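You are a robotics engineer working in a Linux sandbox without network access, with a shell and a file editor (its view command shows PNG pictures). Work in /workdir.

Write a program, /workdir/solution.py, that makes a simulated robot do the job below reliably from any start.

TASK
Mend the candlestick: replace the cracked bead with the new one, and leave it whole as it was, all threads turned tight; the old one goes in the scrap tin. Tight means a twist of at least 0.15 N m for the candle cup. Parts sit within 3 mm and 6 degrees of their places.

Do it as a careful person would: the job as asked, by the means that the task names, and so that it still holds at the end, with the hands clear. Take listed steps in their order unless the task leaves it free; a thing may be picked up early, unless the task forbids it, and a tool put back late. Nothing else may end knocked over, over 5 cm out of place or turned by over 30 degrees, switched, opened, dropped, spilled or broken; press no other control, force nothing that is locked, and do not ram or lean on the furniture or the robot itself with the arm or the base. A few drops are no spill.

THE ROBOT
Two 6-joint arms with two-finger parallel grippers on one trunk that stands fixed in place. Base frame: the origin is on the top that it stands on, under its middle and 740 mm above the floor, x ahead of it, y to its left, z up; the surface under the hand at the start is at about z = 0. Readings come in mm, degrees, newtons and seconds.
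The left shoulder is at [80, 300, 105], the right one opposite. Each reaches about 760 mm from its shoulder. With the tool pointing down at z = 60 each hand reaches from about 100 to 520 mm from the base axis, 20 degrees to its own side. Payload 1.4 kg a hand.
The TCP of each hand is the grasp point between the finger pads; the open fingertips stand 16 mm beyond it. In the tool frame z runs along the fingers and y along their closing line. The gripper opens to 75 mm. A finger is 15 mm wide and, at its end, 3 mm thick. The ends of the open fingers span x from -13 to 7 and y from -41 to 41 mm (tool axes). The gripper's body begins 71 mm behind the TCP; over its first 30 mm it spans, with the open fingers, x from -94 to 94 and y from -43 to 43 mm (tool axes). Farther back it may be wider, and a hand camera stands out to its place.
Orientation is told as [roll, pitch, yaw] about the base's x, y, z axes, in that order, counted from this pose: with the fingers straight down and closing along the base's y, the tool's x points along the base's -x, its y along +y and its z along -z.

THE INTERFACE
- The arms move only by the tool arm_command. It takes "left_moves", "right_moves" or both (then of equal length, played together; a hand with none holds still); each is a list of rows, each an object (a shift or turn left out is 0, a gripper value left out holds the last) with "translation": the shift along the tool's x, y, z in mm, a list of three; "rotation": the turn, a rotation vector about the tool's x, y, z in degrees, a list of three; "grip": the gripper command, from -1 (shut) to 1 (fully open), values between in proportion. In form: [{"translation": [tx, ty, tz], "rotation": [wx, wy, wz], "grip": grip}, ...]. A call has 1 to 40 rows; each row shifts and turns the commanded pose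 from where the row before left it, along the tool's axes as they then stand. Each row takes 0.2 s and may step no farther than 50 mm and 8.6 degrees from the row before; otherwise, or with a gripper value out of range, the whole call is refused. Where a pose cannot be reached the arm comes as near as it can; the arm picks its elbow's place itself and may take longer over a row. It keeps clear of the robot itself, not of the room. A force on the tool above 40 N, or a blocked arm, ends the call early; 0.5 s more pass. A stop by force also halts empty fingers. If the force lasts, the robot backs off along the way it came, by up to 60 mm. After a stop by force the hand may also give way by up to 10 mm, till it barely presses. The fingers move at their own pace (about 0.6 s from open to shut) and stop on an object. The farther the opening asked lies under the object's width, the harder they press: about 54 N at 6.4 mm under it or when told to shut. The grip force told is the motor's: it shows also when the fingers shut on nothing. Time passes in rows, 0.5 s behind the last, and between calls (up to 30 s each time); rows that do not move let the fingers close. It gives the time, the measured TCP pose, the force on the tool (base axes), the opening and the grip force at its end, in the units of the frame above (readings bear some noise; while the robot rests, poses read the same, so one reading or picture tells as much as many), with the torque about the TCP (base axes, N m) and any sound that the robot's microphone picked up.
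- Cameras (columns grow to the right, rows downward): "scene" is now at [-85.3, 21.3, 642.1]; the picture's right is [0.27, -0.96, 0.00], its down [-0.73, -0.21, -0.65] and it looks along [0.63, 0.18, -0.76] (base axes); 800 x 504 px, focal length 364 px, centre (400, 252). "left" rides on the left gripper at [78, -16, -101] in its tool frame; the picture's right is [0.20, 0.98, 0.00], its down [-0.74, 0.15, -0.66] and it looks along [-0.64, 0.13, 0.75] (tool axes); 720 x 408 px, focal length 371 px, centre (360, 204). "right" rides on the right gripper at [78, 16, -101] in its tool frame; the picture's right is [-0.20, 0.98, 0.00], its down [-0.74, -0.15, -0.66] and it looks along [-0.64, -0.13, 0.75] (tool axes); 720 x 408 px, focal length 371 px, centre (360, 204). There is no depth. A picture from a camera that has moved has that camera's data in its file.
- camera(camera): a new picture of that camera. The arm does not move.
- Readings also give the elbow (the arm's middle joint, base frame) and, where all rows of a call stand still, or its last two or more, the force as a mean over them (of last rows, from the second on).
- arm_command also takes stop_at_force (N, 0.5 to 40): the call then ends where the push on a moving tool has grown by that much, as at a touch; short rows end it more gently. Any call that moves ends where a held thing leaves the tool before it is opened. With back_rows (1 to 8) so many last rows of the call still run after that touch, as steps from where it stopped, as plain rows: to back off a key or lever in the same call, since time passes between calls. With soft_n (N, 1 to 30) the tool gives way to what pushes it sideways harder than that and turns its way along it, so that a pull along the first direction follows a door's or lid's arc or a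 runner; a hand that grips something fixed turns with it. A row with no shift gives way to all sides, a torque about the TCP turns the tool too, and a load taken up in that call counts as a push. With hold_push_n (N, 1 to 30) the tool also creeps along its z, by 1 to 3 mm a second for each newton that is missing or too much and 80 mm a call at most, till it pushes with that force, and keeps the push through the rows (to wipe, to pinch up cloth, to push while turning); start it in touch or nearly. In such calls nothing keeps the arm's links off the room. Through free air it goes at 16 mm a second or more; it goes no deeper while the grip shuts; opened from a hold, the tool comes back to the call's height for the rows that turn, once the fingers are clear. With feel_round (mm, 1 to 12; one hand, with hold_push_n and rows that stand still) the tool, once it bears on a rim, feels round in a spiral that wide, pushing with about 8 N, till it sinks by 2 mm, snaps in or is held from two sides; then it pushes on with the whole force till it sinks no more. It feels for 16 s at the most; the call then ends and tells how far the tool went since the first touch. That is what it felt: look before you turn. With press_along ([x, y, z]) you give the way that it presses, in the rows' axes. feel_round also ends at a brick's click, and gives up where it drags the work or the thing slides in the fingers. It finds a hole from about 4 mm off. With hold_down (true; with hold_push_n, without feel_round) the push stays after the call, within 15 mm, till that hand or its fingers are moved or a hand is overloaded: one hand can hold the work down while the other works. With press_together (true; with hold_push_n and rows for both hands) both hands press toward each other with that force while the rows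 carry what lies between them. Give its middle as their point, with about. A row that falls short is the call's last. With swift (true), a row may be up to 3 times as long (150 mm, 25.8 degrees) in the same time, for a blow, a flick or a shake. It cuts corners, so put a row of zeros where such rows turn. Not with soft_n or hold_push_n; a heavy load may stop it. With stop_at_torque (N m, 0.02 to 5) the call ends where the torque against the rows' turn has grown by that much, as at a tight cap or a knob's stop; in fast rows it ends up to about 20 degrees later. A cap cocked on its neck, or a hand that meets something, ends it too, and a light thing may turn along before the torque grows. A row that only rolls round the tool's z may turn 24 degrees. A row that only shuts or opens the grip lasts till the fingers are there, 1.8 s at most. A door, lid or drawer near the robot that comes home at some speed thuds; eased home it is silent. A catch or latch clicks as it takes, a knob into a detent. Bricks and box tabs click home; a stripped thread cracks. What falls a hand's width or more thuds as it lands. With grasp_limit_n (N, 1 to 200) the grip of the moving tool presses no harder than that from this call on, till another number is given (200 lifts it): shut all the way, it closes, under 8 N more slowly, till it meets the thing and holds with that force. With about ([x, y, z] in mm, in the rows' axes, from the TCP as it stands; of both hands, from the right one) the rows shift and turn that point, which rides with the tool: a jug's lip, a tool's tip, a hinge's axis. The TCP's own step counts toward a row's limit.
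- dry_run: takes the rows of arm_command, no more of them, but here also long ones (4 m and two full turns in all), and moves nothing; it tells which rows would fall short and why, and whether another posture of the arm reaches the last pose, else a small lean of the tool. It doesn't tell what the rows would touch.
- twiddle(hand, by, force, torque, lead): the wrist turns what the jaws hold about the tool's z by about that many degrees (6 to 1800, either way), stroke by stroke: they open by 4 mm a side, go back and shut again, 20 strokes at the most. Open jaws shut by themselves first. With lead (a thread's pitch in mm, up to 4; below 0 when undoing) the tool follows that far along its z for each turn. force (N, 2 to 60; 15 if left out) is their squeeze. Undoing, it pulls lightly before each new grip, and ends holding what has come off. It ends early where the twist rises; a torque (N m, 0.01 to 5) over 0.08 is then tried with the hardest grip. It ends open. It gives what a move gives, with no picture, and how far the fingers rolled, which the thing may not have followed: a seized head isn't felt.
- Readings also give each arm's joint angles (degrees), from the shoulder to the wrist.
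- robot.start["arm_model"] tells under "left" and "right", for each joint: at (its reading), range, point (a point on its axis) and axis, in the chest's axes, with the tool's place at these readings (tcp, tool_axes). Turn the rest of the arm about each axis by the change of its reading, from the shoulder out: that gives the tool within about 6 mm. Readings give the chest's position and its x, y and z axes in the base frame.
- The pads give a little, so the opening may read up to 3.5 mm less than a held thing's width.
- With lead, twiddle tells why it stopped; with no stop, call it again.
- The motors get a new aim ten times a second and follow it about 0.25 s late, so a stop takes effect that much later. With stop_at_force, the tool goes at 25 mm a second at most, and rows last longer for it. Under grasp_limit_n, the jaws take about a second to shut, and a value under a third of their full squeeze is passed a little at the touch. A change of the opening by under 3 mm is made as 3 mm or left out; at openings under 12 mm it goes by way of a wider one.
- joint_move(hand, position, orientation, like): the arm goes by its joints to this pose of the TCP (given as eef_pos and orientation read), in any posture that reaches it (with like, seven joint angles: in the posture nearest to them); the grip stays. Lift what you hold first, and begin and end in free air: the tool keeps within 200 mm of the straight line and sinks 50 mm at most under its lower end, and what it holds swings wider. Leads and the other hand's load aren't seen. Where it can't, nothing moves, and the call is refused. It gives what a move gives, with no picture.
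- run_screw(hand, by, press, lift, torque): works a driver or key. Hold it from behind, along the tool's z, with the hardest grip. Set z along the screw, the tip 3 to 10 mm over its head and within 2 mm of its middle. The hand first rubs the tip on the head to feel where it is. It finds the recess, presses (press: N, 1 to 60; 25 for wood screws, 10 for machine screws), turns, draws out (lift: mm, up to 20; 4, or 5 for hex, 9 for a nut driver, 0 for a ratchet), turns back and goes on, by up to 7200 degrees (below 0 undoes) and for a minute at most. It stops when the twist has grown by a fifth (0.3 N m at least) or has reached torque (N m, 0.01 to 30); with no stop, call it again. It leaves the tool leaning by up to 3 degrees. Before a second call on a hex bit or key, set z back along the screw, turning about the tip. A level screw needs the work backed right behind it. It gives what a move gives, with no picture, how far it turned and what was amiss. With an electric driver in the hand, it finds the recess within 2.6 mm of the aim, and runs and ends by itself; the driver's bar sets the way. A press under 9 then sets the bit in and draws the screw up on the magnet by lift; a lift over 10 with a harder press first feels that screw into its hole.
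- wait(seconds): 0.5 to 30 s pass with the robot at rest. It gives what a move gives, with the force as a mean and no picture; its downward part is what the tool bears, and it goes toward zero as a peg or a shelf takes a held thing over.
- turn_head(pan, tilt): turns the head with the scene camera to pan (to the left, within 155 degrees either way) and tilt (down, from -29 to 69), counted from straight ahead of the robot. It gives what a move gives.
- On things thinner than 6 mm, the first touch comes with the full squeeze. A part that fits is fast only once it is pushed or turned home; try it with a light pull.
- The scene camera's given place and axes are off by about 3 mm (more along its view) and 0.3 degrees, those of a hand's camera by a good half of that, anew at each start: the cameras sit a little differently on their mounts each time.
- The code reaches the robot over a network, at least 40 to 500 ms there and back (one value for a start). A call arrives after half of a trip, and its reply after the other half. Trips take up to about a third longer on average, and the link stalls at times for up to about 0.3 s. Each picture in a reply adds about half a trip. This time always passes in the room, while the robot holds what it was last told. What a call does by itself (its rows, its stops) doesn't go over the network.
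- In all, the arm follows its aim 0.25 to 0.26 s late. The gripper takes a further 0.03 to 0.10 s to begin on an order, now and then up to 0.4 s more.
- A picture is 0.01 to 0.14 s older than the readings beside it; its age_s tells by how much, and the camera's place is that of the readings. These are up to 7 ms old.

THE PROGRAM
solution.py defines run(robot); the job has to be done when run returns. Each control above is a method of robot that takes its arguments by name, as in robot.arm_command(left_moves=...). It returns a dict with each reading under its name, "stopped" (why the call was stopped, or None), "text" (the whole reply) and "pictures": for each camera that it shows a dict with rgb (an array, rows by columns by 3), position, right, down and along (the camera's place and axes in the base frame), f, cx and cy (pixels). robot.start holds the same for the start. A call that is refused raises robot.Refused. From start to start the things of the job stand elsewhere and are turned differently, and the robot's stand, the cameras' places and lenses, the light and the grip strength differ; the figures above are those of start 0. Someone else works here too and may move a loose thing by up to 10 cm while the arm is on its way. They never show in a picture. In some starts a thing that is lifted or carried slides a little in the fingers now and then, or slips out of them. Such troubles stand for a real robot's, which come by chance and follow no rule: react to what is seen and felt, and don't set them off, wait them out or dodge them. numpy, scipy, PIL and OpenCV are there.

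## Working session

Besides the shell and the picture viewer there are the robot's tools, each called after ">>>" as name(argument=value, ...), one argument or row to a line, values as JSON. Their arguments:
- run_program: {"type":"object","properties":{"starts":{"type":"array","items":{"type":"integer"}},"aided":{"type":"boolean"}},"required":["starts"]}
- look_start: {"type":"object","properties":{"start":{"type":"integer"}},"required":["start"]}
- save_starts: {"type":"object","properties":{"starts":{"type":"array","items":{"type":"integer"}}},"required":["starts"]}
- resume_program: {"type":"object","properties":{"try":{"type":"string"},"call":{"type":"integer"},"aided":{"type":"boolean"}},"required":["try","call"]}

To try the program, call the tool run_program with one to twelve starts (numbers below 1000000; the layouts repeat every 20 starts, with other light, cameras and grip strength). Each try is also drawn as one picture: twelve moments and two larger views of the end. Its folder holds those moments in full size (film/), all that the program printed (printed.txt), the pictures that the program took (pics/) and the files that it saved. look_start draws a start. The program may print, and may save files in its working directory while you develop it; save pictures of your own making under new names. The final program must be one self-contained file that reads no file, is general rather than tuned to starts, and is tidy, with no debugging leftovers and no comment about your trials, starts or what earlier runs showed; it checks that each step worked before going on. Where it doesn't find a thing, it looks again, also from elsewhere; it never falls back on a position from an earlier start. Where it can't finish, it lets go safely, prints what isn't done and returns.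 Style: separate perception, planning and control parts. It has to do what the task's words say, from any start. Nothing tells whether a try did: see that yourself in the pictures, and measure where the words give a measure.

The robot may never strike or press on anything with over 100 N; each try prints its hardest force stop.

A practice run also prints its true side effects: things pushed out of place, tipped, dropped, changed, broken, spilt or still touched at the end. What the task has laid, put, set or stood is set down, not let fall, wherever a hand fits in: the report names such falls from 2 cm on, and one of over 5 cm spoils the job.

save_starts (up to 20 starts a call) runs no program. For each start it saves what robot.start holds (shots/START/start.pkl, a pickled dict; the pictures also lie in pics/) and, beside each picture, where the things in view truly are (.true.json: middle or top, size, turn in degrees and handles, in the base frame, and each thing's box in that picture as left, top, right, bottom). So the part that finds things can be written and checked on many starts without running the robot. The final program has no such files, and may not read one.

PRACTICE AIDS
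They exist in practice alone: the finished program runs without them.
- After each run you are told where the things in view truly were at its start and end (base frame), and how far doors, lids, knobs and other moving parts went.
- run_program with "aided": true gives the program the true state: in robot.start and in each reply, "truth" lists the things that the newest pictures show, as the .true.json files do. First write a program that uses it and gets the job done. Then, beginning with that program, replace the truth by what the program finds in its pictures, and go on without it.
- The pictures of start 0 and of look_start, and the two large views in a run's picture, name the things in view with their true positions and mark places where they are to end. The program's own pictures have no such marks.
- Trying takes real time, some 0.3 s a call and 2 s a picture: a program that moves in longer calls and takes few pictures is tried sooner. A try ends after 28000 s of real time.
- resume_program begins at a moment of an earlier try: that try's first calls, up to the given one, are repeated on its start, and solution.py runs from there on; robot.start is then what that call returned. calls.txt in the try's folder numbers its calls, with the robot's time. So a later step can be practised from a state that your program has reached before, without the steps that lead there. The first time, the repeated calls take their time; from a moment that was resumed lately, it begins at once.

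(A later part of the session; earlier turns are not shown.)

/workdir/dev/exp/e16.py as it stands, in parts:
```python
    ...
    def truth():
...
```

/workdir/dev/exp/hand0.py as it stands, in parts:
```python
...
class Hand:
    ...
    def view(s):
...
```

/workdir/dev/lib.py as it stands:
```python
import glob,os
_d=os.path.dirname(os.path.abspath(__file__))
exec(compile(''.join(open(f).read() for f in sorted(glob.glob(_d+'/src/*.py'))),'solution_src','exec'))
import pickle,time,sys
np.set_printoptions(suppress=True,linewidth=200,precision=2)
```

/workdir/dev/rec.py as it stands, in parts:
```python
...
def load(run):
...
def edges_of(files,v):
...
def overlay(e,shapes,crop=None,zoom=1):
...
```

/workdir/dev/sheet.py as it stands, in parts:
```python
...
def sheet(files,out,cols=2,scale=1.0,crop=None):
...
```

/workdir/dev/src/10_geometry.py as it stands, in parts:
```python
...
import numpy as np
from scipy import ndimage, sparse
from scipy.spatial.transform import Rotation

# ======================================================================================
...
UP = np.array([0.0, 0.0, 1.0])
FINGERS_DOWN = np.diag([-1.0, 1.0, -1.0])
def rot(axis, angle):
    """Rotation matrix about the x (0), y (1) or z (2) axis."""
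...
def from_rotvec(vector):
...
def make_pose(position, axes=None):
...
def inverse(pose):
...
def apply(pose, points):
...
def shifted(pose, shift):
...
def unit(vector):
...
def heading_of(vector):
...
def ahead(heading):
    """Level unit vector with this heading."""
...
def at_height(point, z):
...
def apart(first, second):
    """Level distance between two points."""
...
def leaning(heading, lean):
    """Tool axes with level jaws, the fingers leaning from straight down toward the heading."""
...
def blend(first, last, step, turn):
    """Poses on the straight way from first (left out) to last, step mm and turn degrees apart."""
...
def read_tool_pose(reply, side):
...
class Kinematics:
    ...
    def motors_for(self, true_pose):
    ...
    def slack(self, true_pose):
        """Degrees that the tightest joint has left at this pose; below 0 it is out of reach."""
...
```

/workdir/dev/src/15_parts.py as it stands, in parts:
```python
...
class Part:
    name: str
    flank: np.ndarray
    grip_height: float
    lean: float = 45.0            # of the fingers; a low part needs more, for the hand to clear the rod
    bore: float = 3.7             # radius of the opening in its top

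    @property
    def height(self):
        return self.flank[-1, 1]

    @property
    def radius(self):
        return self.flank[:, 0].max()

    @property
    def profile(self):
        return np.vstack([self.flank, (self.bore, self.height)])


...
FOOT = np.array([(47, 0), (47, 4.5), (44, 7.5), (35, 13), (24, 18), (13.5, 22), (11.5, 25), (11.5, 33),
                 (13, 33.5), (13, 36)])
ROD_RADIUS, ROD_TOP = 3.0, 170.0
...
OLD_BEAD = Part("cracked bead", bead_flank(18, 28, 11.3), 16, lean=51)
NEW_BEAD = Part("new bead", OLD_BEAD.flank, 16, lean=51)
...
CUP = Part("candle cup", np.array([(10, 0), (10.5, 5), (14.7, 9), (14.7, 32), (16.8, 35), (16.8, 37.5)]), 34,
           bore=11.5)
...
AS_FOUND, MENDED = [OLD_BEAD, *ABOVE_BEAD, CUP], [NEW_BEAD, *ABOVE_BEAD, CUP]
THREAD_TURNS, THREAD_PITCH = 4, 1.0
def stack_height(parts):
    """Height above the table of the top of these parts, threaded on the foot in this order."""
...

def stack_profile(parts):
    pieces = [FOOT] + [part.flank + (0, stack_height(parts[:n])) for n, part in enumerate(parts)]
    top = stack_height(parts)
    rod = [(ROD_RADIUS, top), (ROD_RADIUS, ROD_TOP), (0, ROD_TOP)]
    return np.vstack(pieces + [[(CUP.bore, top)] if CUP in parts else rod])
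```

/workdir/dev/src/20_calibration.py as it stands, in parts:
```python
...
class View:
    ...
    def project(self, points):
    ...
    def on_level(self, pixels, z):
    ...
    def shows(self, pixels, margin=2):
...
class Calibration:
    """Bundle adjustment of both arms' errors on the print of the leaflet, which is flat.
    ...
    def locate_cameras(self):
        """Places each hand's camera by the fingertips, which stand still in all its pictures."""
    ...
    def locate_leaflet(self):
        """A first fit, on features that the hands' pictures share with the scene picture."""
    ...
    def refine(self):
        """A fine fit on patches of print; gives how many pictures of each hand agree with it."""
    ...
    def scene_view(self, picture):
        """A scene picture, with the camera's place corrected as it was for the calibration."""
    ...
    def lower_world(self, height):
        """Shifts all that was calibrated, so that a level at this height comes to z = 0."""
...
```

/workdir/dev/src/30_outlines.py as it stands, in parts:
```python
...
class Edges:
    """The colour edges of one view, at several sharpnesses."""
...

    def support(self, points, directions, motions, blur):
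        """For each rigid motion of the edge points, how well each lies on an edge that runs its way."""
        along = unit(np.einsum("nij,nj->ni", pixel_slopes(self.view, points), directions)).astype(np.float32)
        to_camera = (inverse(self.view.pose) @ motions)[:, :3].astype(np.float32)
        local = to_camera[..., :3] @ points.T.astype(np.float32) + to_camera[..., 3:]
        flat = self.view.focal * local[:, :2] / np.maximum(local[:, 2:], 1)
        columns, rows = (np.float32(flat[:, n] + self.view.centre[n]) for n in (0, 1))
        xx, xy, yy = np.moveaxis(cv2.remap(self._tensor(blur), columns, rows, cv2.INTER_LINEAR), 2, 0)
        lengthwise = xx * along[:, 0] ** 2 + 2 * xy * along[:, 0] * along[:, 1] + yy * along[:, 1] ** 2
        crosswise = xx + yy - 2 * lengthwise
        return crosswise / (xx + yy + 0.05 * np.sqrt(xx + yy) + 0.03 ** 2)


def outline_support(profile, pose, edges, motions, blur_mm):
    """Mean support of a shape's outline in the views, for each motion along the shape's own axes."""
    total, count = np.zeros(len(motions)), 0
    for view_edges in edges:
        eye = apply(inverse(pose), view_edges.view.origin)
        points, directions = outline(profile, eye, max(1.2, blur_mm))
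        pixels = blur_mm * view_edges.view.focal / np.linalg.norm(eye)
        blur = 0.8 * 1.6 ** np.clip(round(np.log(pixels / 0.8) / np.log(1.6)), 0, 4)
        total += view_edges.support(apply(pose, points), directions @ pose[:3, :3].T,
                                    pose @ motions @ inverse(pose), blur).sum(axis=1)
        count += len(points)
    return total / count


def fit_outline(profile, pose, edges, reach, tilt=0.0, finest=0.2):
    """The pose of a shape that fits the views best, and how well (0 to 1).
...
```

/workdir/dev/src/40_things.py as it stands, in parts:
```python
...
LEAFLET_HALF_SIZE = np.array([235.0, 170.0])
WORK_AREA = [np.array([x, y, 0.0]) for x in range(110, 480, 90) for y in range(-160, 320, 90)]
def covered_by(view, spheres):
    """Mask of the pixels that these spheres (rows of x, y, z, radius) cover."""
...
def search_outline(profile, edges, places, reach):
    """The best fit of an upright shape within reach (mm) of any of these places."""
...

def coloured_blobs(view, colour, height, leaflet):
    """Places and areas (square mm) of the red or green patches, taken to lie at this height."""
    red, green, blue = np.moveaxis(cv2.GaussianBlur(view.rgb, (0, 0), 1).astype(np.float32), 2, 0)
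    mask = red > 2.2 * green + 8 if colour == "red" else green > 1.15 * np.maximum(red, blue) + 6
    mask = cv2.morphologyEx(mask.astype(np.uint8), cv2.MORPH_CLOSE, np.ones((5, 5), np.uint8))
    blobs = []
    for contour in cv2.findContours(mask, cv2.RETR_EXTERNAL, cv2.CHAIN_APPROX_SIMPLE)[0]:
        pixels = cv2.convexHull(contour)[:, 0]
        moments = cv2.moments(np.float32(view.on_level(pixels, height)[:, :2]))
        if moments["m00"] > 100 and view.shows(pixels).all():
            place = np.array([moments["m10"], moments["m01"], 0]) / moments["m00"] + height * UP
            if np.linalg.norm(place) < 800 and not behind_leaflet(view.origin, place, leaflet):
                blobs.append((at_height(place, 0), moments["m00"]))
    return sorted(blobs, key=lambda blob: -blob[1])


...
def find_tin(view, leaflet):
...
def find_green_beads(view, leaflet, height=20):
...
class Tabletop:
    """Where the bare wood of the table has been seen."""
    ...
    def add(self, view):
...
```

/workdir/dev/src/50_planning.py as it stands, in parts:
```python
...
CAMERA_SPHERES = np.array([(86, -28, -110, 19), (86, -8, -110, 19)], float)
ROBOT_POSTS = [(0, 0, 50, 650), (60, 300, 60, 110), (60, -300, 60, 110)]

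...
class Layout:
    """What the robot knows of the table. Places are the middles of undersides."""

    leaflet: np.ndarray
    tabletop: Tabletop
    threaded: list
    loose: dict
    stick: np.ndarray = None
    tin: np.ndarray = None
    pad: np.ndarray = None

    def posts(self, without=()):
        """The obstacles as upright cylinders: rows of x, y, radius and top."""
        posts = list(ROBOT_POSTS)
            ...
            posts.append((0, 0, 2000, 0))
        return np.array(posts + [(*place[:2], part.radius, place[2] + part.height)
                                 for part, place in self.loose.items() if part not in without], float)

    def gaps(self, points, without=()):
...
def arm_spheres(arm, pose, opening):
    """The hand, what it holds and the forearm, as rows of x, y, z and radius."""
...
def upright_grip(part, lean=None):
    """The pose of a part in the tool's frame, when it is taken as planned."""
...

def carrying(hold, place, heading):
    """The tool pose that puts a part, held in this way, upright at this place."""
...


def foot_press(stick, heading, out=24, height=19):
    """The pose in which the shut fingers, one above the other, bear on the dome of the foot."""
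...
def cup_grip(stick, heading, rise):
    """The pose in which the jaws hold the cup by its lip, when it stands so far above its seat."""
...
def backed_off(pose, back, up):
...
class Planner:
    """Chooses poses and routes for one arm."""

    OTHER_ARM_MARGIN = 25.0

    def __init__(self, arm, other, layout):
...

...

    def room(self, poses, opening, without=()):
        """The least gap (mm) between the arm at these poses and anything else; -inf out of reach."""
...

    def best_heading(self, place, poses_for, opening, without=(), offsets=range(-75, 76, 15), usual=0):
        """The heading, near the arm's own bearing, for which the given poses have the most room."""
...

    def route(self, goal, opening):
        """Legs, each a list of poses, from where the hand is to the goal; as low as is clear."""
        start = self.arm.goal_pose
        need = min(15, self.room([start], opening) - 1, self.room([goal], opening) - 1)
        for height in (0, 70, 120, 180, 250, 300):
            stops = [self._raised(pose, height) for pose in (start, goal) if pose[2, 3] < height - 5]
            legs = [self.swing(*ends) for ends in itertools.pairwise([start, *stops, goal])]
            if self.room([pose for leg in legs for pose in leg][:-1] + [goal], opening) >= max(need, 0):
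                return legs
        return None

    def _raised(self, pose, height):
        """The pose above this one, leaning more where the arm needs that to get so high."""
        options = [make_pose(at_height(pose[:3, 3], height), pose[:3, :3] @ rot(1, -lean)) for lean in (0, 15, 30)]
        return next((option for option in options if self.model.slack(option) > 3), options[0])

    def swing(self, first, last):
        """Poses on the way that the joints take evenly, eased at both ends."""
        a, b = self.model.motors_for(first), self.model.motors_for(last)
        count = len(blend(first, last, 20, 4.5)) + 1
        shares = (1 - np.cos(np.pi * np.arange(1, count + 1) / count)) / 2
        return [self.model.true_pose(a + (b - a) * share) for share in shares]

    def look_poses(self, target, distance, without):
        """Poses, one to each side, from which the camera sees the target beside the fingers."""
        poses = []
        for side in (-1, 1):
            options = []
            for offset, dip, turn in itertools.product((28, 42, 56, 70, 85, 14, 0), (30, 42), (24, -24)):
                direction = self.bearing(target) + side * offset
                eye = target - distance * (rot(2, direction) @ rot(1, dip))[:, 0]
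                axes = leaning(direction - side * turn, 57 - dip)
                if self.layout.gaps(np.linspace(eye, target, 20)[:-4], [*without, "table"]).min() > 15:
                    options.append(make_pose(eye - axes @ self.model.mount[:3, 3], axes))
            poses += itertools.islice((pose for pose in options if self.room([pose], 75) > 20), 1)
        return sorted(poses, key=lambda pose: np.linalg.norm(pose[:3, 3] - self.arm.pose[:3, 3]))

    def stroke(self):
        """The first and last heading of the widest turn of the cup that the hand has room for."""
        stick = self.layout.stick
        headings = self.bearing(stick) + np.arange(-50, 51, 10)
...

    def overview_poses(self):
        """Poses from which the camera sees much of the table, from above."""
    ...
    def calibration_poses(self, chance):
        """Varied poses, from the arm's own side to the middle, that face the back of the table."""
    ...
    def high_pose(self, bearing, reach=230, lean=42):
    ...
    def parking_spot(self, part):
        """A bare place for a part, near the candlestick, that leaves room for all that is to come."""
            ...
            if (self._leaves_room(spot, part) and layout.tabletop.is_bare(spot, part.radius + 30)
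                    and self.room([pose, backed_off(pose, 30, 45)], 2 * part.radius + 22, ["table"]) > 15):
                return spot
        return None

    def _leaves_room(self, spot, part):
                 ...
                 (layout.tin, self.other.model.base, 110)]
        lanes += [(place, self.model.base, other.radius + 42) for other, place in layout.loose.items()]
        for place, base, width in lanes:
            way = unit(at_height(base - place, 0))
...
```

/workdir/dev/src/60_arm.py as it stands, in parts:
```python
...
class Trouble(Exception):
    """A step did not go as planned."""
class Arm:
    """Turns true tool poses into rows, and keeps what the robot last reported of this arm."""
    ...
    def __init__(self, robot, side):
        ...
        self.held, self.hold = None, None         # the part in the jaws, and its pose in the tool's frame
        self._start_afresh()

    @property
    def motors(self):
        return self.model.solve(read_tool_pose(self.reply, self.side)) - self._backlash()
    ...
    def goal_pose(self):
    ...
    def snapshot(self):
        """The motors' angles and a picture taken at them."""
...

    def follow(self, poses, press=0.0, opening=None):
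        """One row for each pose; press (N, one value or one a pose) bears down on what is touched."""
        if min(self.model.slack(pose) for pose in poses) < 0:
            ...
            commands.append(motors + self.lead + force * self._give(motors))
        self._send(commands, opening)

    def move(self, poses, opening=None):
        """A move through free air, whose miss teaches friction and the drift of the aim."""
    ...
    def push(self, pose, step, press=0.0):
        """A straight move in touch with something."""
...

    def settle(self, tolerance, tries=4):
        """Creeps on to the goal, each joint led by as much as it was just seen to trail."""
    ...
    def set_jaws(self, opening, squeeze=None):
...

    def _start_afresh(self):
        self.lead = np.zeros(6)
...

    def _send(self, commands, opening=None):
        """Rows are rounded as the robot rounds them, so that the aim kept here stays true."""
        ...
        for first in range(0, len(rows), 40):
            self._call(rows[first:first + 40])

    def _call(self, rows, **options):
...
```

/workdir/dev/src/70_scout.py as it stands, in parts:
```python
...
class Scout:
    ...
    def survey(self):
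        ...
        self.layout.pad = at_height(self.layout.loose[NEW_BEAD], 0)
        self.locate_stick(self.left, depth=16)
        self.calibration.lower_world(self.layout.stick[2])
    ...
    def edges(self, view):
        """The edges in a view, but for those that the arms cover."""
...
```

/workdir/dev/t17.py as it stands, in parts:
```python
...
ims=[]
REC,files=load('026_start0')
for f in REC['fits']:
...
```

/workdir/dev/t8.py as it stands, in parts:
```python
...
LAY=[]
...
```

View /tmp/a.png

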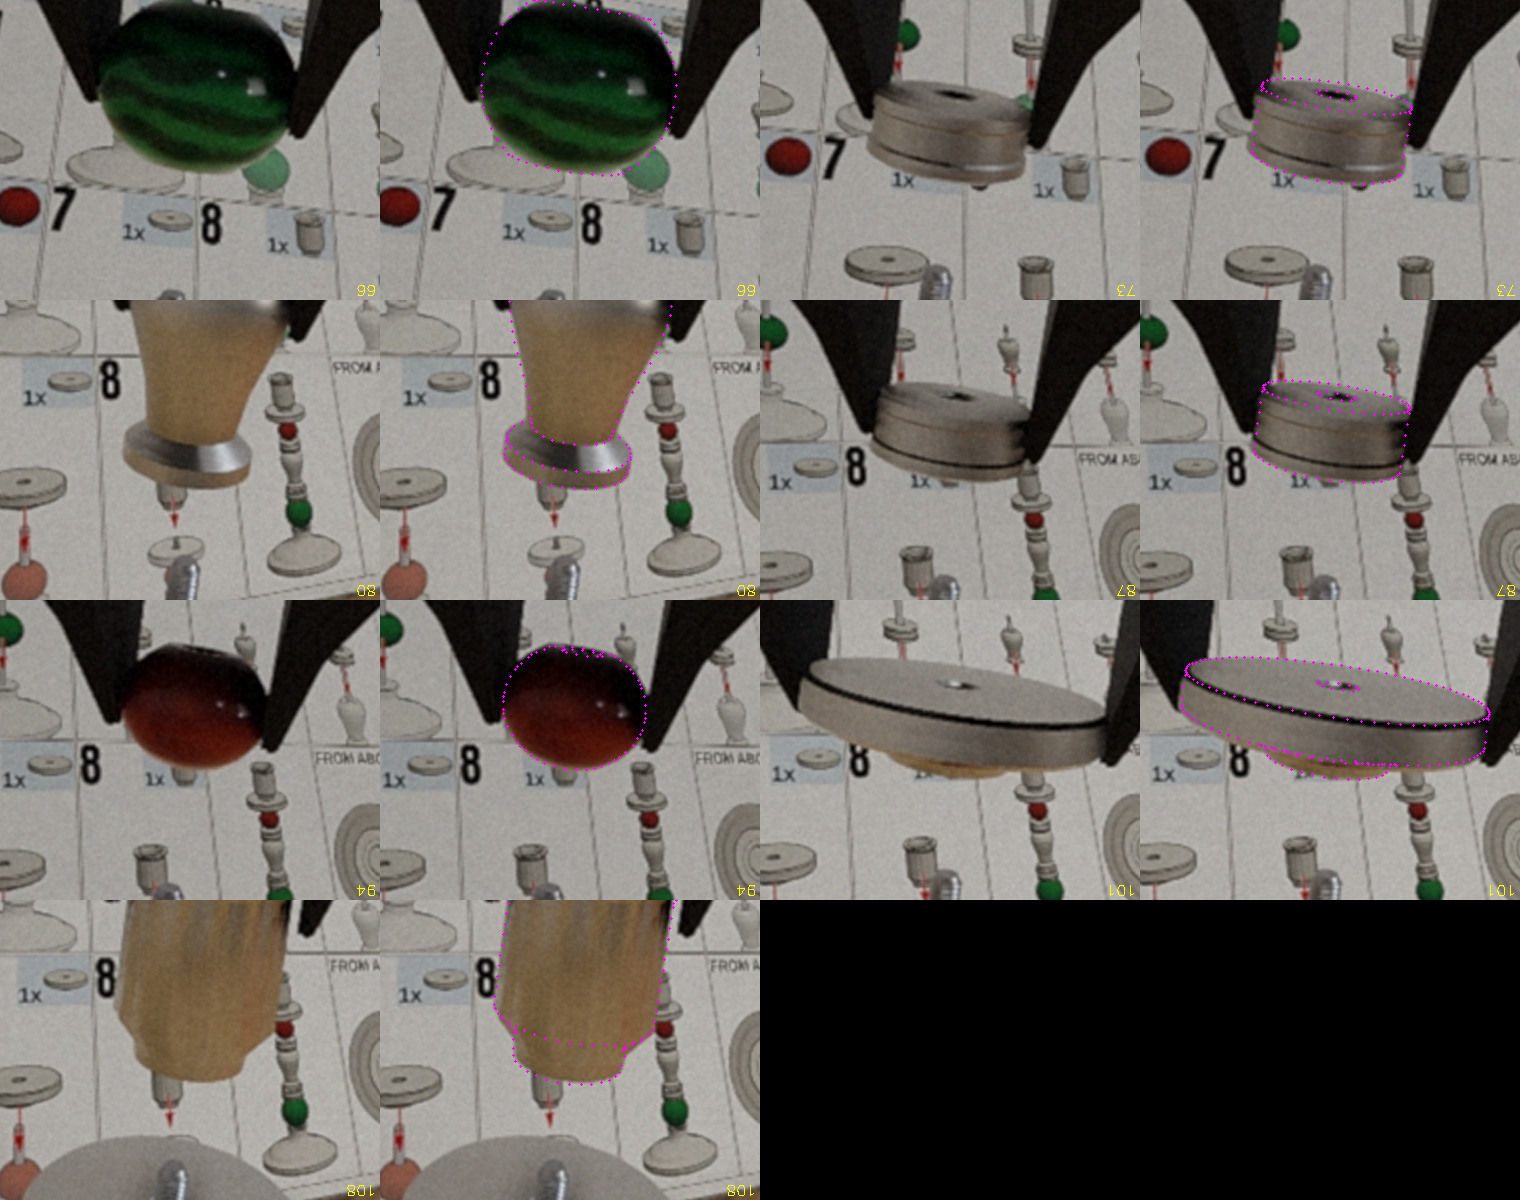

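```bash
cd /workdir/dev; cp -r src src_v1; python - <<'P'
import re
def sub(f,a,b):
    s=open(f).read(); assert s.count(a)==1,(f,a,s.count(a)); open(f,'w').write(s.replace(a,b))
f='src/30_outlines.py'
sub(f,'''    def support(self, points''','''    def sees(self, points):
        pixels = np.float32(self.view.project(points))[None]
        return cv2.remap(np.uint8(~self.hidden), pixels, None, cv2.INTER_NEAREST)[0] > 0

    def support(self, points''')
sub(f,'''        count += len(points)
''','''        count += len(points) * max(view_edges.sees(apply(pose, points)).mean(), 0.3)
''')
sub(f,'Mean support of a shape\'s outline in the views, for each motion along the shape\'s own axes.','Mean support of what the views see of a shape\'s outline, for each motion along its own axes.')
open(f,'a').write('''

def sight(profile, pose, edges, reach, tilt=0.0):
    """Like fit_outline in one view: reach is across it, along it and up, and tilt is as it shows."""
    away = -apply(inverse(pose), edges.view.origin)
    spin = make_pose(np.zeros(3), rot(2, heading_of(away) - 90))
    fitted, score = fit_outline(profile, pose @ spin, [edges], reach, tilt)
    return fitted @ inverse(spin), score
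''')
P
cat > t16.py <<'E'
from rec import *
for run in ['026_start0','026_start1','025_start17']:
    REC,files=load(run); stick=None
    for f in REC['fits']:
        if f['who']=='locate_stick': stick=f['pose'][:3,3]; prof=f['profile']
        if (f['who']=='_grasp' and f['guess'][2,3]>30) or f['who']=='locate_stick':
            E=[edges_of(files,v) for v in f['views']]
            k=[len(stack_profile(AS_FOUND[:k])) for k in range(8)].index(len(prof))
            if len(E)==1: P,sc=sight(prof,make_pose(at_height(stick,0)),E[0],(12,12,6))
            else: P,sc=fit_outline(prof,f['pose'],E,(3,3,3))
            s=np.array([fit_outline(stack_profile(AS_FOUND[:j]),P,E,(1,1,1),finest=0.5)[1] for j in range(8)])
            print(run,f['who'][:6],E[0].view.n,k,round(sc,2),s,'OK' if s.argmax()==k else 'BAD',round(s[k]-np.delete(s,k).max(),3))
E
python t16.py
```

```text
026_start0 locate 25 7 0.48 [0.3  0.39 0.45 0.47 0.48 0.5  0.5  0.49] BAD -0.018
026_start0 locate 30 6 0.5 [0.26 0.35 0.42 0.46 0.46 0.49 0.5  0.47] OK 0.004
026_start0 _grasp 32 6 0.53 [-0.12 -0.11 -0.1   0.11  0.24  0.42  0.53  0.35] OK 0.109
026_start0 locate 35 5 0.53 [0.29 0.39 0.47 0.5  0.5  0.53 0.49 0.47] OK 0.025
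026_start0 _grasp 37 5 0.5 [-0.06 -0.05  0.15  0.35  0.39  0.5   0.3   0.25] OK 0.103
026_start0 locate 40 4 0.53 [0.31 0.4  0.47 0.52 0.53 0.49 0.45 0.42] OK 0.01
026_start0 _grasp 42 4 0.52 [0.04 0.18 0.32 0.51 0.52 0.42 0.28 0.23] OK 0.015
026_start0 locate 45 3 0.54 [0.36 0.45 0.51 0.54 0.47 0.43 0.4  0.37] OK 0.03
026_start0 _grasp 47 3 0.54 [0.2  0.35 0.42 0.54 0.44 0.36 0.27 0.23] OK 0.105
026_start0 locate 50 2 0.57 [0.43 0.52 0.57 0.43 0.39 0.35 0.33 0.31] OK 0.047
026_start0 _grasp 52 2 0.51 [0.41 0.48 0.51 0.36 0.3  0.26 0.19 0.17] OK 0.026
026_start0 locate 55 1 0.52 [0.44 0.52 0.46 0.32 0.28 0.25 0.2  0.18] OK 0.053
026_start0 _grasp 57 1 0.56 [0.5  0.56 0.51 0.38 0.32 0.28 0.21 0.21] OK 0.051
026_start0 locate 64 0 0.61 [0.61 0.47 0.41 0.28 0.23 0.2  0.18 0.16] OK 0.147
026_start0 locate 71 1 0.57 [0.48 0.57 0.51 0.37 0.32 0.28 0.25 0.22] OK 0.053
026_start0 locate 78 2 0.57 [0.42 0.52 0.57 0.43 0.37 0.33 0.29 0.26] OK 0.049
026_start0 locate 85 3 0.55 [0.33 0.44 0.5  0.55 0.47 0.42 0.37 0.33] OK 0.051
026_start0 locate 92 4 0.53 [0.28 0.4  0.46 0.51 0.53 0.49 0.43 0.37] OK 0.017
026_start0 locate 99 5 0.53 [0.27 0.38 0.45 0.5  0.5  0.53 0.5  0.47] OK 0.031
026_start0 locate 106 6 0.49 [0.2  0.31 0.38 0.44 0.45 0.5  0.49 0.44] BAD -0.01
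026_start0 locate 109 7 0.5 [0.26 0.36 0.43 0.47 0.47 0.5  0.5  0.5 ] BAD -0.004
026_start0 locate 111 7 0.5 [0.22 0.33 0.4  0.46 0.46 0.5  0.5  0.5 ] BAD -0.003
026_start1 locate 25 7 0.48 [0.14 0.27 0.36 0.45 0.47 0.53 0.54 0.54] BAD -0.005
026_start1 locate 30 6 0.53 [0.11 0.24 0.33 0.42 0.44 0.5  0.53 0.47] OK 0.031
026_start1 _grasp 32 6 0.49 [-0.17 -0.17 -0.08  0.24  0.32  0.45  0.49  0.39] OK 0.034
026_start1 locate 35 5 0.54 [0.14 0.27 0.36 0.46 0.48 0.54 0.48 0.46] OK 0.061
026_start1 _grasp 37 5 0.53 [-0.1   0.    0.19  0.4   0.45  0.53  0.34  0.29] OK 0.085
026_start1 locate 40 4 0.53 [0.2  0.32 0.4  0.49 0.53 0.47 0.38 0.33] OK 0.034
026_start1 _grasp 42 4 0.51 [-0.02  0.16  0.33  0.54  0.51  0.42  0.26  0.22] BAD -0.03
026_start1 locate 45 3 0.56 [0.27 0.38 0.46 0.56 0.46 0.41 0.34 0.29] OK 0.097
026_start1 _grasp 47 3 0.52 [0.24 0.36 0.44 0.52 0.41 0.37 0.26 0.24] OK 0.075
026_start1 locate 50 2 0.58 [0.39 0.49 0.58 0.41 0.35 0.31 0.26 0.23] OK 0.093
026_start1 _grasp 52 2 0.54 [0.4  0.51 0.53 0.39 0.33 0.28 0.2  0.18] OK 0.029
026_start1 locate 55 1 0.5 [0.41 0.5  0.44 0.29 0.24 0.2  0.17 0.13] OK 0.061
026_start1 _grasp 57 1 0.56 [0.48 0.56 0.5  0.39 0.33 0.29 0.2  0.19] OK 0.057
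026_start1 locate 66 0 0.6 [0.6  0.43 0.35 0.2  0.16 0.13 0.1  0.1 ] OK 0.172
026_start1 locate 73 1 0.55 [0.44 0.55 0.47 0.31 0.25 0.22 0.18 0.16] OK 0.084
026_start1 locate 80 2 0.58 [0.37 0.49 0.58 0.4  0.34 0.3  0.24 0.22] OK 0.092
026_start1 locate 87 3 0.58 [0.26 0.39 0.48 0.58 0.47 0.42 0.33 0.28] OK 0.101
026_start1 locate 94 4 0.53 [0.18 0.32 0.41 0.5  0.53 0.48 0.38 0.32] OK 0.028
026_start1 locate 101 5 0.55 [0.15 0.29 0.38 0.47 0.49 0.55 0.46 0.41] OK 0.062
026_start1 locate 108 6 0.5 [0.11 0.25 0.35 0.43 0.45 0.51 0.5  0.42] BAD -0.004
026_start1 locate 111 7 0.48 [0.07 0.23 0.33 0.42 0.44 0.5  0.51 0.48] BAD -0.029
025_start17 locate 25 7 0.4 [0.3  0.38 0.43 0.45 0.44 0.47 0.45 0.43] BAD -0.04
025_start17 locate 30 6 0.51 [0.23 0.33 0.4  0.45 0.46 0.49 0.51 0.48] OK 0.014
025_start17 _grasp 32 6 0.44 [-0.16 -0.15 -0.11  0.14  0.23  0.36  0.44  0.34] OK 0.077
025_start17 locate 35 5 0.53 [0.3  0.39 0.46 0.5  0.51 0.53 0.49 0.48] OK 0.02
025_start17 _grasp 37 5 0.45 [-0.11 -0.02  0.14  0.33  0.37  0.45  0.29  0.24] OK 0.078
025_start17 locate 40 4 0.51 [0.26 0.36 0.43 0.49 0.51 0.47 0.44 0.41] OK 0.018
025_start17 _grasp 42 4 0.43 [0.01 0.17 0.28 0.45 0.43 0.35 0.21 0.17] BAD -0.017
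025_start17 locate 45 3 0.53 [0.31 0.4  0.47 0.53 0.45 0.42 0.39 0.37] OK 0.059
025_start17 _grasp 47 3 0.47 [0.22 0.34 0.39 0.47 0.37 0.32 0.24 0.21] OK 0.08
025_start17 locate 50 2 0.56 [0.4  0.48 0.56 0.42 0.36 0.34 0.32 0.3 ] OK 0.073
025_start17 _grasp 52 2 0.52 [0.39 0.5  0.53 0.39 0.33 0.29 0.2  0.18] OK 0.03
025_start17 locate 55 1 0.5 [0.42 0.5  0.44 0.31 0.26 0.23 0.19 0.17] OK 0.063
025_start17 _grasp 57 1 0.54 [0.48 0.54 0.49 0.37 0.33 0.3  0.22 0.21] OK 0.055
025_start17 locate 64 0 0.58 [0.58 0.43 0.38 0.26 0.22 0.19 0.19 0.17] OK 0.147
025_start17 locate 71 1 0.55 [0.46 0.55 0.49 0.35 0.31 0.28 0.24 0.22] OK 0.065
025_start17 locate 78 2 0.58 [0.42 0.5  0.58 0.44 0.39 0.35 0.32 0.28] OK 0.08
025_start17 locate 85 3 0.56 [0.32 0.42 0.49 0.56 0.47 0.43 0.37 0.33] OK 0.065
025_start17 locate 92 4 0.53 [0.28 0.38 0.45 0.51 0.53 0.48 0.41 0.36] OK 0.02
025_start17 locate 99 5 0.52 [0.25 0.36 0.43 0.48 0.49 0.52 0.48 0.45] OK 0.032
025_start17 locate 106 6 0.51 [0.2  0.32 0.37 0.42 0.44 0.49 0.51 0.46] OK 0.017
025_start17 locate 109 7 0.49 [0.23 0.34 0.4  0.45 0.46 0.49 0.5  0.49] BAD -0.015
025_start17 locate 111 7 0.49 [0.21 0.33 0.39 0.44 0.45 0.49 0.5  0.49] BAD -0.006
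```

```bash
cd /workdir/dev; cat > t18.py <<'E'
from rec import *
ims=[]
for run,who,n,z,prof in [('026_start0','locate_stick',109,170,None),('026_start1','locate_stick',111,170,None),('026_start0','_grasp',104,19,0),('026_start1','_grasp',106,19,0),('026_start0','_grasp',97,7,0),('026_start0','_grasp',69,6,0),('026_start0','_grasp',76,20,0),('026_start1','_grasp',42,0,0)]:
    REC,files=load(run)
    f=[f for f in REC['fits'] if f['who']==who and f['views'][0][0]==n][0]
    e=edges_of(files,f['views'][0]); prof=f['profile']; P,sc=sight(prof,f['pose'],e,(4,8,4)); print(sc,(inverse(f['pose'])@P)[:3,3])
    c=(apply(P,[0,0,z]),130,130)
    ims+=[overlay(e,[],c,3)[::-1,::-1].copy(),overlay(e,[(prof,P,(255,0,255))],c,3)[::-1,::-1].copy()]
sheet(ims,'/tmp/a.png',4)
E
python t18.py
```

```text
0.6199921550749358 [ 4.36  0.45 -3.17]
0.5030453971932239 [ 1.53 -1.12 -1.17]
0.5656751667423437 [0. 0. 0.]
0.6461732944820392 [0. 0. 0.]
0.7314260548151053 [0. 0. 0.]
0.6080040812570254 [-1.45 -1.12  0.83]
0.5983195702004483 [0.15 0.07 0.  ]
0.2444821233845225 [-3.71  7.09 -4.  ]
```

View /tmp/a.png

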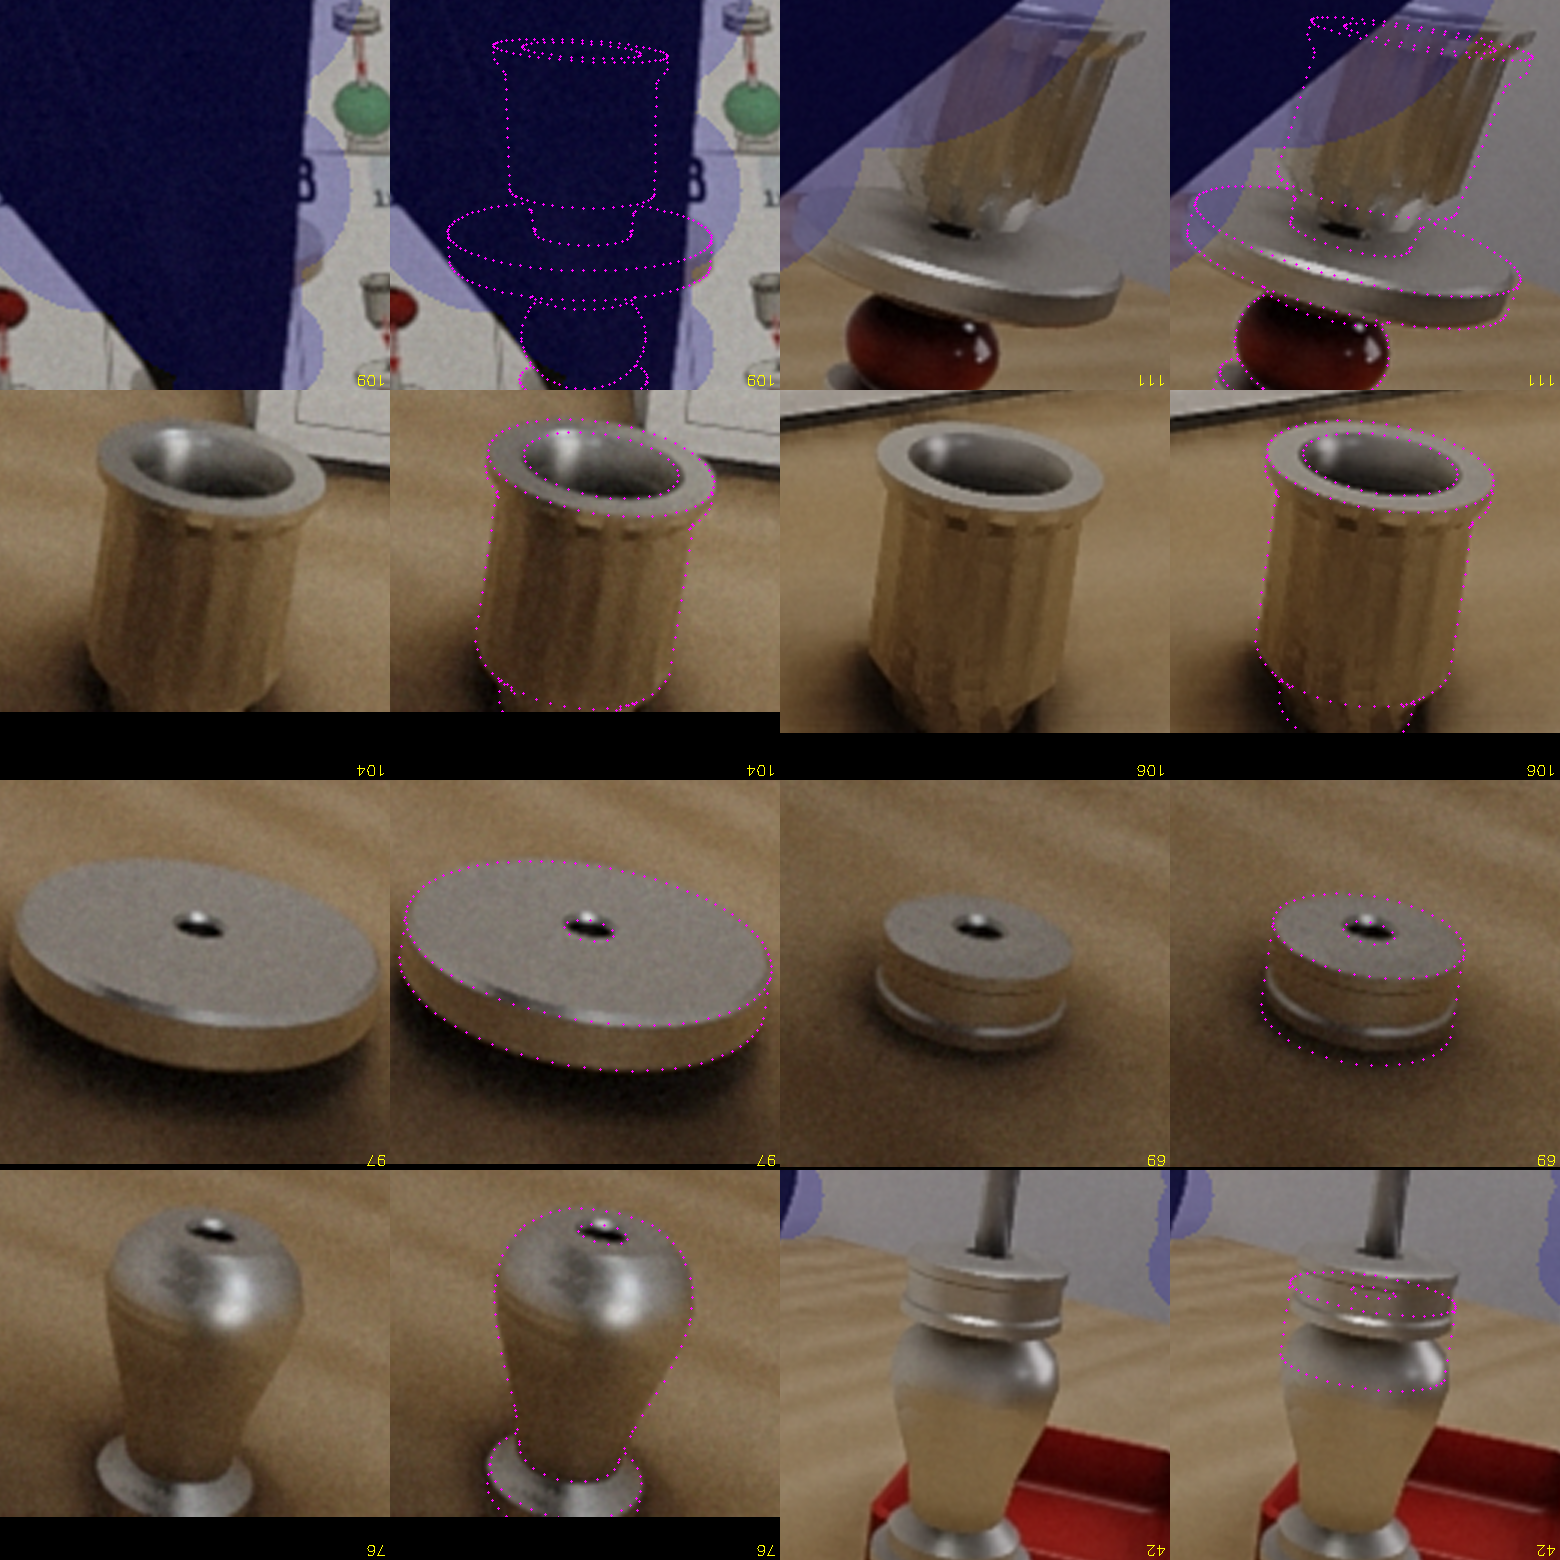

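```bash
cd /workdir/dev; cat > t16.py <<'E'
from rec import *
def slot(k,P,E):
    part=AS_FOUND[k]; G=shifted(P,stack_height(AS_FOUND[:k])*UP); h=min(part.height,ROD_TOP-stack_height(AS_FOUND[:k]))
    rod=np.array([(3,0),(3,h/2),(3,h)])
    a=fit_outline(part.profile,G,E,(1,1,1),finest=.5)[1]
    b=fit_outline(rod,G,E,(1,1,0),finest=.5)[1]
    return a,b
for run in ['026_start0','026_start1','025_start17']:
    REC,files=load(run); stick=None
    for f in REC['fits']:
        if f['who']=='locate_stick': stick=f['pose'][:3,3]; prof=f['profile']
        if (f['who']=='_grasp' and f['guess'][2,3]>30) or (f['who']=='locate_stick' and run=='025_start17'):
            E=[edges_of(files,v) for v in f['views']]
            k=[len(stack_profile(AS_FOUND[:k])) for k in range(8)].index(len(prof))
            if len(E)==1: P,sc=sight(prof,make_pose(at_height(stick,0)),E[0],(12,12,6))
            else: P,sc=fit_outline(prof,f['pose'],E,(3,3,3))
            print(run,f['who'][:6],E[0].view.n,k,'top',np.array(slot(k-1,P,E)) if k else '','next',np.array(slot(k,P,E)) if k<7 else '')
E
python t16.py
```

```text
026_start0 _grasp 32 6 top [ 0.55 -0.01] next [0.02 0.42]
026_start0 _grasp 37 5 top [ 0.67 -0.05] next [-0.05  0.43]
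026_start0 _grasp 42 4 top [0.34 0.01] next [-0.04  0.51]
026_start0 _grasp 47 3 top [ 0.58 -0.05] next [-0.06  0.33]
026_start0 _grasp 52 2 top [0.41 0.  ] next [0.05 0.61]
026_start0 _grasp 57 1 top [ 0.53 -0.05] next [0.06 0.3 ]
026_start1 _grasp 32 6 top [ 0.45 -0.06] next [0.02 0.41]
026_start1 _grasp 37 5 top [ 0.7  -0.05] next [-0.03  0.49]
026_start1 _grasp 42 4 top [0.24 0.08] next [-0.04  0.48]
026_start1 _grasp 47 3 top [ 0.48 -0.02] next [-0.08  0.48]
026_start1 _grasp 52 2 top [0.39 0.07] next [0.07 0.6 ]
026_start1 _grasp 57 1 top [ 0.53 -0.24] next [0.03 0.32]
025_start17 locate 25 7 top [0.02 0.  ] next 
025_start17 locate 30 6 top [0.39 0.03] next [0.07 0.18]
025_start17 _grasp 32 6 top [ 0.46 -0.05] next [0.02 0.41]
025_start17 locate 35 5 top [0.43 0.03] next [0.13 0.23]
025_start17 _grasp 37 5 top [ 0.68 -0.05] next [-0.02  0.33]
025_start17 locate 40 4 top [ 0.39 -0.01] next [0.   0.48]
025_start17 _grasp 42 4 top [0.22 0.02] next [-0.03  0.46]
025_start17 locate 45 3 top [ 0.47 -0.09] next [-0.11  0.42]
025_start17 _grasp 47 3 top [0.47 0.01] next [-0.09  0.45]
025_start17 locate 50 2 top [ 0.52 -0.07] next [0.02 0.56]
025_start17 _grasp 52 2 top [0.4  0.05] next [0.09 0.57]
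025_start17 locate 55 1 top [ 0.46 -0.01] next [-0.07  0.23]
025_start17 _grasp 57 1 top [0.54 0.06] next [0.07 0.35]
025_start17 locate 64 0 top  next [0.04 0.61]
025_start17 locate 71 1 top [ 0.49 -0.14] next [-0.02  0.36]
025_start17 locate 78 2 top [ 0.53 -0.09] next [0.02 0.52]
025_start17 locate 85 3 top [ 0.48 -0.1 ] next [-0.04  0.43]
025_start17 locate 92 4 top [ 0.39 -0.01] next [0.01 0.57]
025_start17 locate 99 5 top [0.58 0.07] next [0.04 0.38]
025_start17 locate 106 6 top [0.53 0.05] next [0.04 0.23]
025_start17 locate 109 7 top [0.13 0.23] next 
025_start17 locate 111 7 top [ 0.23 -0.01] next 
```

```bash
cd /workdir/dev; python - <<'P'
def sub(f,a,b):
    s=open(f).read(); assert s.count(a)==1,(f,a,s.count(a)); open(f,'w').write(s.replace(a,b))
def between(f,a,b,new):
    s=open(f).read(); i=s.index(a); j=s.index(b,i) if b else len(s); open(f,'w').write(s[:i]+new+s[j:])
f='src/10_geometry.py'
sub(f,'from scipy import ndimage, sparse\n','from scipy import ndimage, sparse\nfrom scipy.sparse.csgraph import dijkstra\n')
f='src/15_parts.py'
sub(f,'''    @property
    def profile(self):
        return np.vstack([self.flank, (self.bore, self.height)])
''','''    @property
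    def profile(self):
        return np.vstack([self.flank, (self.bore, self.height)])

    def middle(self, pose):
        return apply(pose, self.height / 2 * UP)
''')
between(f,'def stack_profile(parts):',None,'''def stack_profile(parts):
    pieces = [FOOT] + [part.flank + (0, stack_height(parts[:n])) for n, part in enumerate(parts)]
    top = stack_height(parts)
    rod = [(ROD_RADIUS, top), (ROD_RADIUS, ROD_TOP - 1.5), (ROD_RADIUS - 1.5, ROD_TOP), (0, ROD_TOP)]
    return np.vstack(pieces + [[(CUP.bore, top)] if CUP in parts else rod])
''')
f='src/40_things.py'
sub(f,'''def coloured_blobs(view, colour, height, leaflet):
    """Places and areas (square mm) of the red or green patches, taken to lie at this height."""
    red, green, blue = np.moveaxis(cv2.GaussianBlur(view.rgb, (0, 0), 1).astype(np.float32), 2, 0)
    mask = red > 2.2 * green + 8 if colour == "red" else green > 1.15 * np.maximum(red, blue) + 6
    mask = cv2.morphologyEx(mask.astype(np.uint8), cv2.MORPH_CLOSE, np.ones((5, 5), np.uint8))
    blobs = []
    for contour in cv2.findContours(mask, cv2.RETR_EXTERNAL, cv2.CHAIN_APPROX_SIMPLE)[0]:
''','''def sits_on_rod(part, seat, edges):
    """Whether the views show this part at this place, rather than bare rod."""
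    length = min(part.height, ROD_TOP - seat[2])
    rod = np.array([(ROD_RADIUS, 0), (ROD_RADIUS, length)])
    scores = [fit_outline(shape, make_pose(seat), edges, (1, 1, 1), finest=0.5)[1] for shape in (part.profile, rod)]
    return scores[0] > scores[1]


def colour_mask(view, colour):
    red, green, blue = np.moveaxis(cv2.GaussianBlur(view.rgb, (0, 0), 1).astype(np.float32), 2, 0)
    mask = red > 2.2 * green + 8 if colour == "red" else green > 1.15 * np.maximum(red, blue) + 6
    return cv2.morphologyEx(mask.astype(np.uint8), cv2.MORPH_CLOSE, np.ones((5, 5), np.uint8))


def shows_tin(edges, place):
    """Whether all that can be seen round this place is the tin's red floor."""
    points = np.array([place + radius * ahead(angle) for radius in (12, 24, 36) for angle in range(0, 360, 15)])
    columns, rows = edges.view.project(points[edges.sees(points)]).round().astype(int).T
    return len(rows) > 15 and colour_mask(edges.view, "red")[rows, columns].mean() > 0.8


def coloured_blobs(view, colour, height, leaflet):
    """Places and areas (square mm) of the red or green patches, taken to lie at this height."""
    blobs = []
    for contour in cv2.findContours(colour_mask(view, colour), cv2.RETR_EXTERNAL, cv2.CHAIN_APPROX_SIMPLE)[0]:
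''')
f='src/50_planning.py'
sub(f,'''        return np.array(posts + [(*place[:2], part.radius, place[2] + part.height)
                                 for part, place in self.loose.items() if part not in without], float)
''','''        for part, pose in self.loose.items():
            if part not in without:
                upright, (x, y, z) = abs(pose[2, 2]) > 0.9, part.middle(pose)
                posts.append((x, y, part.radius, z + part.height / 2) if upright
                             else (x, y, np.hypot(part.radius, part.height / 2), z + part.radius))
        return np.array(posts, float)
''')
sub(f,'"""What the robot knows of the table. Places are the middles of undersides."""','"""What the robot knows of the table. Places and poses are those of the middles of undersides."""')
sub(f,'''    def posts(self, without=()):''','''    def seat(self, count):
        """The place of the part that has so many others under it on the rod."""
        return self.stick + stack_height(MENDED[:count]) * UP

    def posts(self, without=()):''')
between(f,'    def room(self, poses','    def best_heading','''    def gaps(self, poses, opening, without=(), other_poses=()):
        """For each pose, the least gap (mm) between the arm and anything else."""
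        spheres = np.vstack([arm_spheres(self.arm, pose, opening) for pose in poses])
        local = apply(inverse(self.layout.leaflet), spheres[:, :3])
        outside = np.c_[np.abs(local[:, :2]) - LEAFLET_HALF_SIZE, -local[:, 2]]
        others = np.vstack([arm_spheres(self.other, pose, self.other.opening)
                            for pose in [self.other.pose, *other_poses]])
        to_other = (cdist(spheres[:, :3], others[:, :3]) - others[:, 3]).min(axis=1)
        gaps = [self.layout.gaps(spheres[:, :3], without), np.linalg.norm(np.maximum(outside, 0), axis=1),
                to_other - self.OTHER_ARM_MARGIN]
        return (np.min(gaps, axis=0) - spheres[:, 3]).reshape(len(poses), -1).min(axis=1)

    def room(self, poses, opening, without=(), other_poses=()):
        """The least gap at any of these poses; -inf where one of them is out of reach."""
        if min(self.model.slack(pose) for pose in poses) < 2:
            return -np.inf
        return self.gaps(poses, opening, without, other_poses).min()

''')
sub('src/10_geometry.py','from scipy.spatial.transform','from scipy.spatial.distance import cdist\nfrom scipy.spatial.transform')
between(f,'    def route(self','    def swing','''    def route(self, goal, opening):
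        """Legs, each a list of poses, on the shortest clear way from where the hand is to the goal."""
        ends = [self.arm.goal_pose, goal]
        end_gaps = self.gaps(ends, opening)

        def clear(poses):
            away = cdist([pose[:3, 3] for pose in poses], [end[:3, 3] for end in ends])
            need = np.minimum((end_gaps - 1.5 + 0.15 * away).min(axis=1), self.MARGIN)
            return np.all(self.gaps(poses, opening) >= need)

        for count in (0, 30, 120):
            stops = ends + [pose for pose in self._stops(ends, count) if self.model.slack(pose) > 3 and clear([pose])]
            angles = np.array([self.model.motors_for(pose) for pose in stops])
            costs, legs = cdist(angles, angles) + 15, {}
            for _ in range(300):
                before = dijkstra(costs, indices=0, return_predecessors=True)[1]
                if before[1] < 0:
                    break
                path = [1]
                while path[0] != 0:
                    path.insert(0, before[path[0]])
                for a, b in itertools.pairwise(path):
                    if (a, b) not in legs:
                        legs[a, b] = self.swing(stops[a], stops[b])
                        if not clear(legs[a, b]):
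                            costs[a, b] = costs[b, a] = np.inf
                            break
                else:
                    return [legs[pair] for pair in itertools.pairwise(path)]
        return None

    def _stops(self, ends, count):
        """Poses by which a route may go: back from and above its ends, and so many scattered ones."""
        if count == 0:
            return []
        stops = [backed_off(end, back, up) @ make_pose(np.zeros(3), rot(1, -up / 10)) for end in ends
                 for back in (0, 45, 100) for up in (0, 45, 100, 170) if back or up]
        chance, bearings = np.random.default_rng(count), [self.bearing(end[:3, 3]) for end in ends]
        for _ in range(count):
            bearing = chance.uniform(min(bearings) - 30, max(bearings) + 30)
            place = at_height(self.model.base + chance.uniform(200, 400) * ahead(bearing), chance.uniform(90, 330))
            stops.append(make_pose(place, leaning(bearing + chance.uniform(-40, 40), chance.uniform(25, 65))))
        return stops

''')
sub(f,'''    OTHER_ARM_MARGIN = 25.0
''','''    MARGIN, OTHER_ARM_MARGIN = 15.0, 25.0
''')
between(f,'    def look_poses(self','    def stroke','''    def look_pose(self, target, distance, headings, dips, without, other_poses=()):
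        """The first pose with room in which the camera sees the target between the open fingers."""
        eye = self.model.mount[:3, 3]
        sighted = eye + distance * unit(Calibration.OPEN_FINGERTIPS.mean(axis=0) - eye)
        for heading, dip in itertools.product(headings, dips):
            axes = leaning(heading, 57 - dip)
            pose = make_pose(target - axes @ sighted, axes)
            line = np.linspace(apply(pose, eye), target, 20)[:-4]
            if (self.layout.gaps(line, [*without, "table"]).min() > 15
                    and self.room([pose], 75, other_poses=other_poses) > 20):
                return pose
        return None

    def look_poses(self, target, distance, dips, without):
        """Poses for two looks at the target, one from each side; the nearer comes first."""
        offsets = np.array([28, 42, 56, 70, 85, 14, 0])
        poses = [self.look_pose(target, distance, self.bearing(target) + side * offsets, dips, without)
                 for side in (-1, 1)]
        return sorted((pose for pose in poses if pose is not None),
                      key=lambda pose: np.linalg.norm(pose[:3, 3] - self.arm.pose[:3, 3]))

    def watch_pose(self, other_poses):
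        """A pose in which the camera sees the rod's tip from the side, while the other hand works there."""
        across = heading_of(other_poses[0][:3, 2]) - 90 * self.model.sign
        headings = across - self.model.sign * np.array([10, 0, 20, -10, 30, -20, 40, -30, 50])
        poses = (self.look_pose(self.layout.stick + 150 * UP, distance, headings, (12, 24), ["stack"], other_poses)
                 for distance in (240, 280))
        return next((pose for pose in poses if pose is not None), None)

''')
sub(f,'''backed_off(pose, 30, 45)], 2 * part.radius + 22, ["table"]) > 15''','''backed_off(pose, *OFF_TABLE)], jaw_opening(part), ["table"]) > 15''')
sub(f,'''        lanes += [(place, self.model.base, other.radius + 42) for other, place in layout.loose.items()]
''','''        lanes += [(pose[:3, 3], self.model.base, other.radius + 42) for other, pose in layout.loose.items()]
''')
sub(f,'''ROBOT_POSTS =''','''OFF_ROD, OFF_TABLE = (55, 12), (50, 35)           # how far back and up the hand waits before a grasp
ROBOT_POSTS =''')
sub(f,'''def carrying(hold''','''def jaw_opening(part):
    return min(2 * part.radius + 22, 75)


def carrying(hold''')

f='src/60_arm.py'
sub(f,'''        self._start_afresh()

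    @property
    def motors''','''        self.way_out = None                       # while the hand is among things: a pose straight out of them
        self._start_afresh()

    @property
    def motors''')
sub(f,'''    def follow(self, poses, press=0.0, opening=None):
        """One row for each pose; press (N, one value or one a pose) bears down on what is touched."""''','''    def follow(self, poses, press=0.0, opening=None, **options):
        """One row for each pose; press (N, one value or one a pose) bears down on what is touched."""''')
sub(f,'        self._send(commands, opening)\n\n    def move','        self._send(commands, opening, **options)\n\n    def move')
sub(f,'    def _send(self, commands, opening=None):','    def _send(self, commands, opening=None, **options):')
sub(f,'self._call(rows[first:first + 40])','self._call(rows[first:first + 40], **options)')
sub(f,'''    def settle(self''','''    def turn_against(self, poses, press, torque):
        """Follows the poses until the twist against the turn has grown by this much; tells if it has."""
        try:
            self.follow(poses, press, stop_at_torque=torque)
        except Trouble as trouble:
            if "torque" not in str(trouble):
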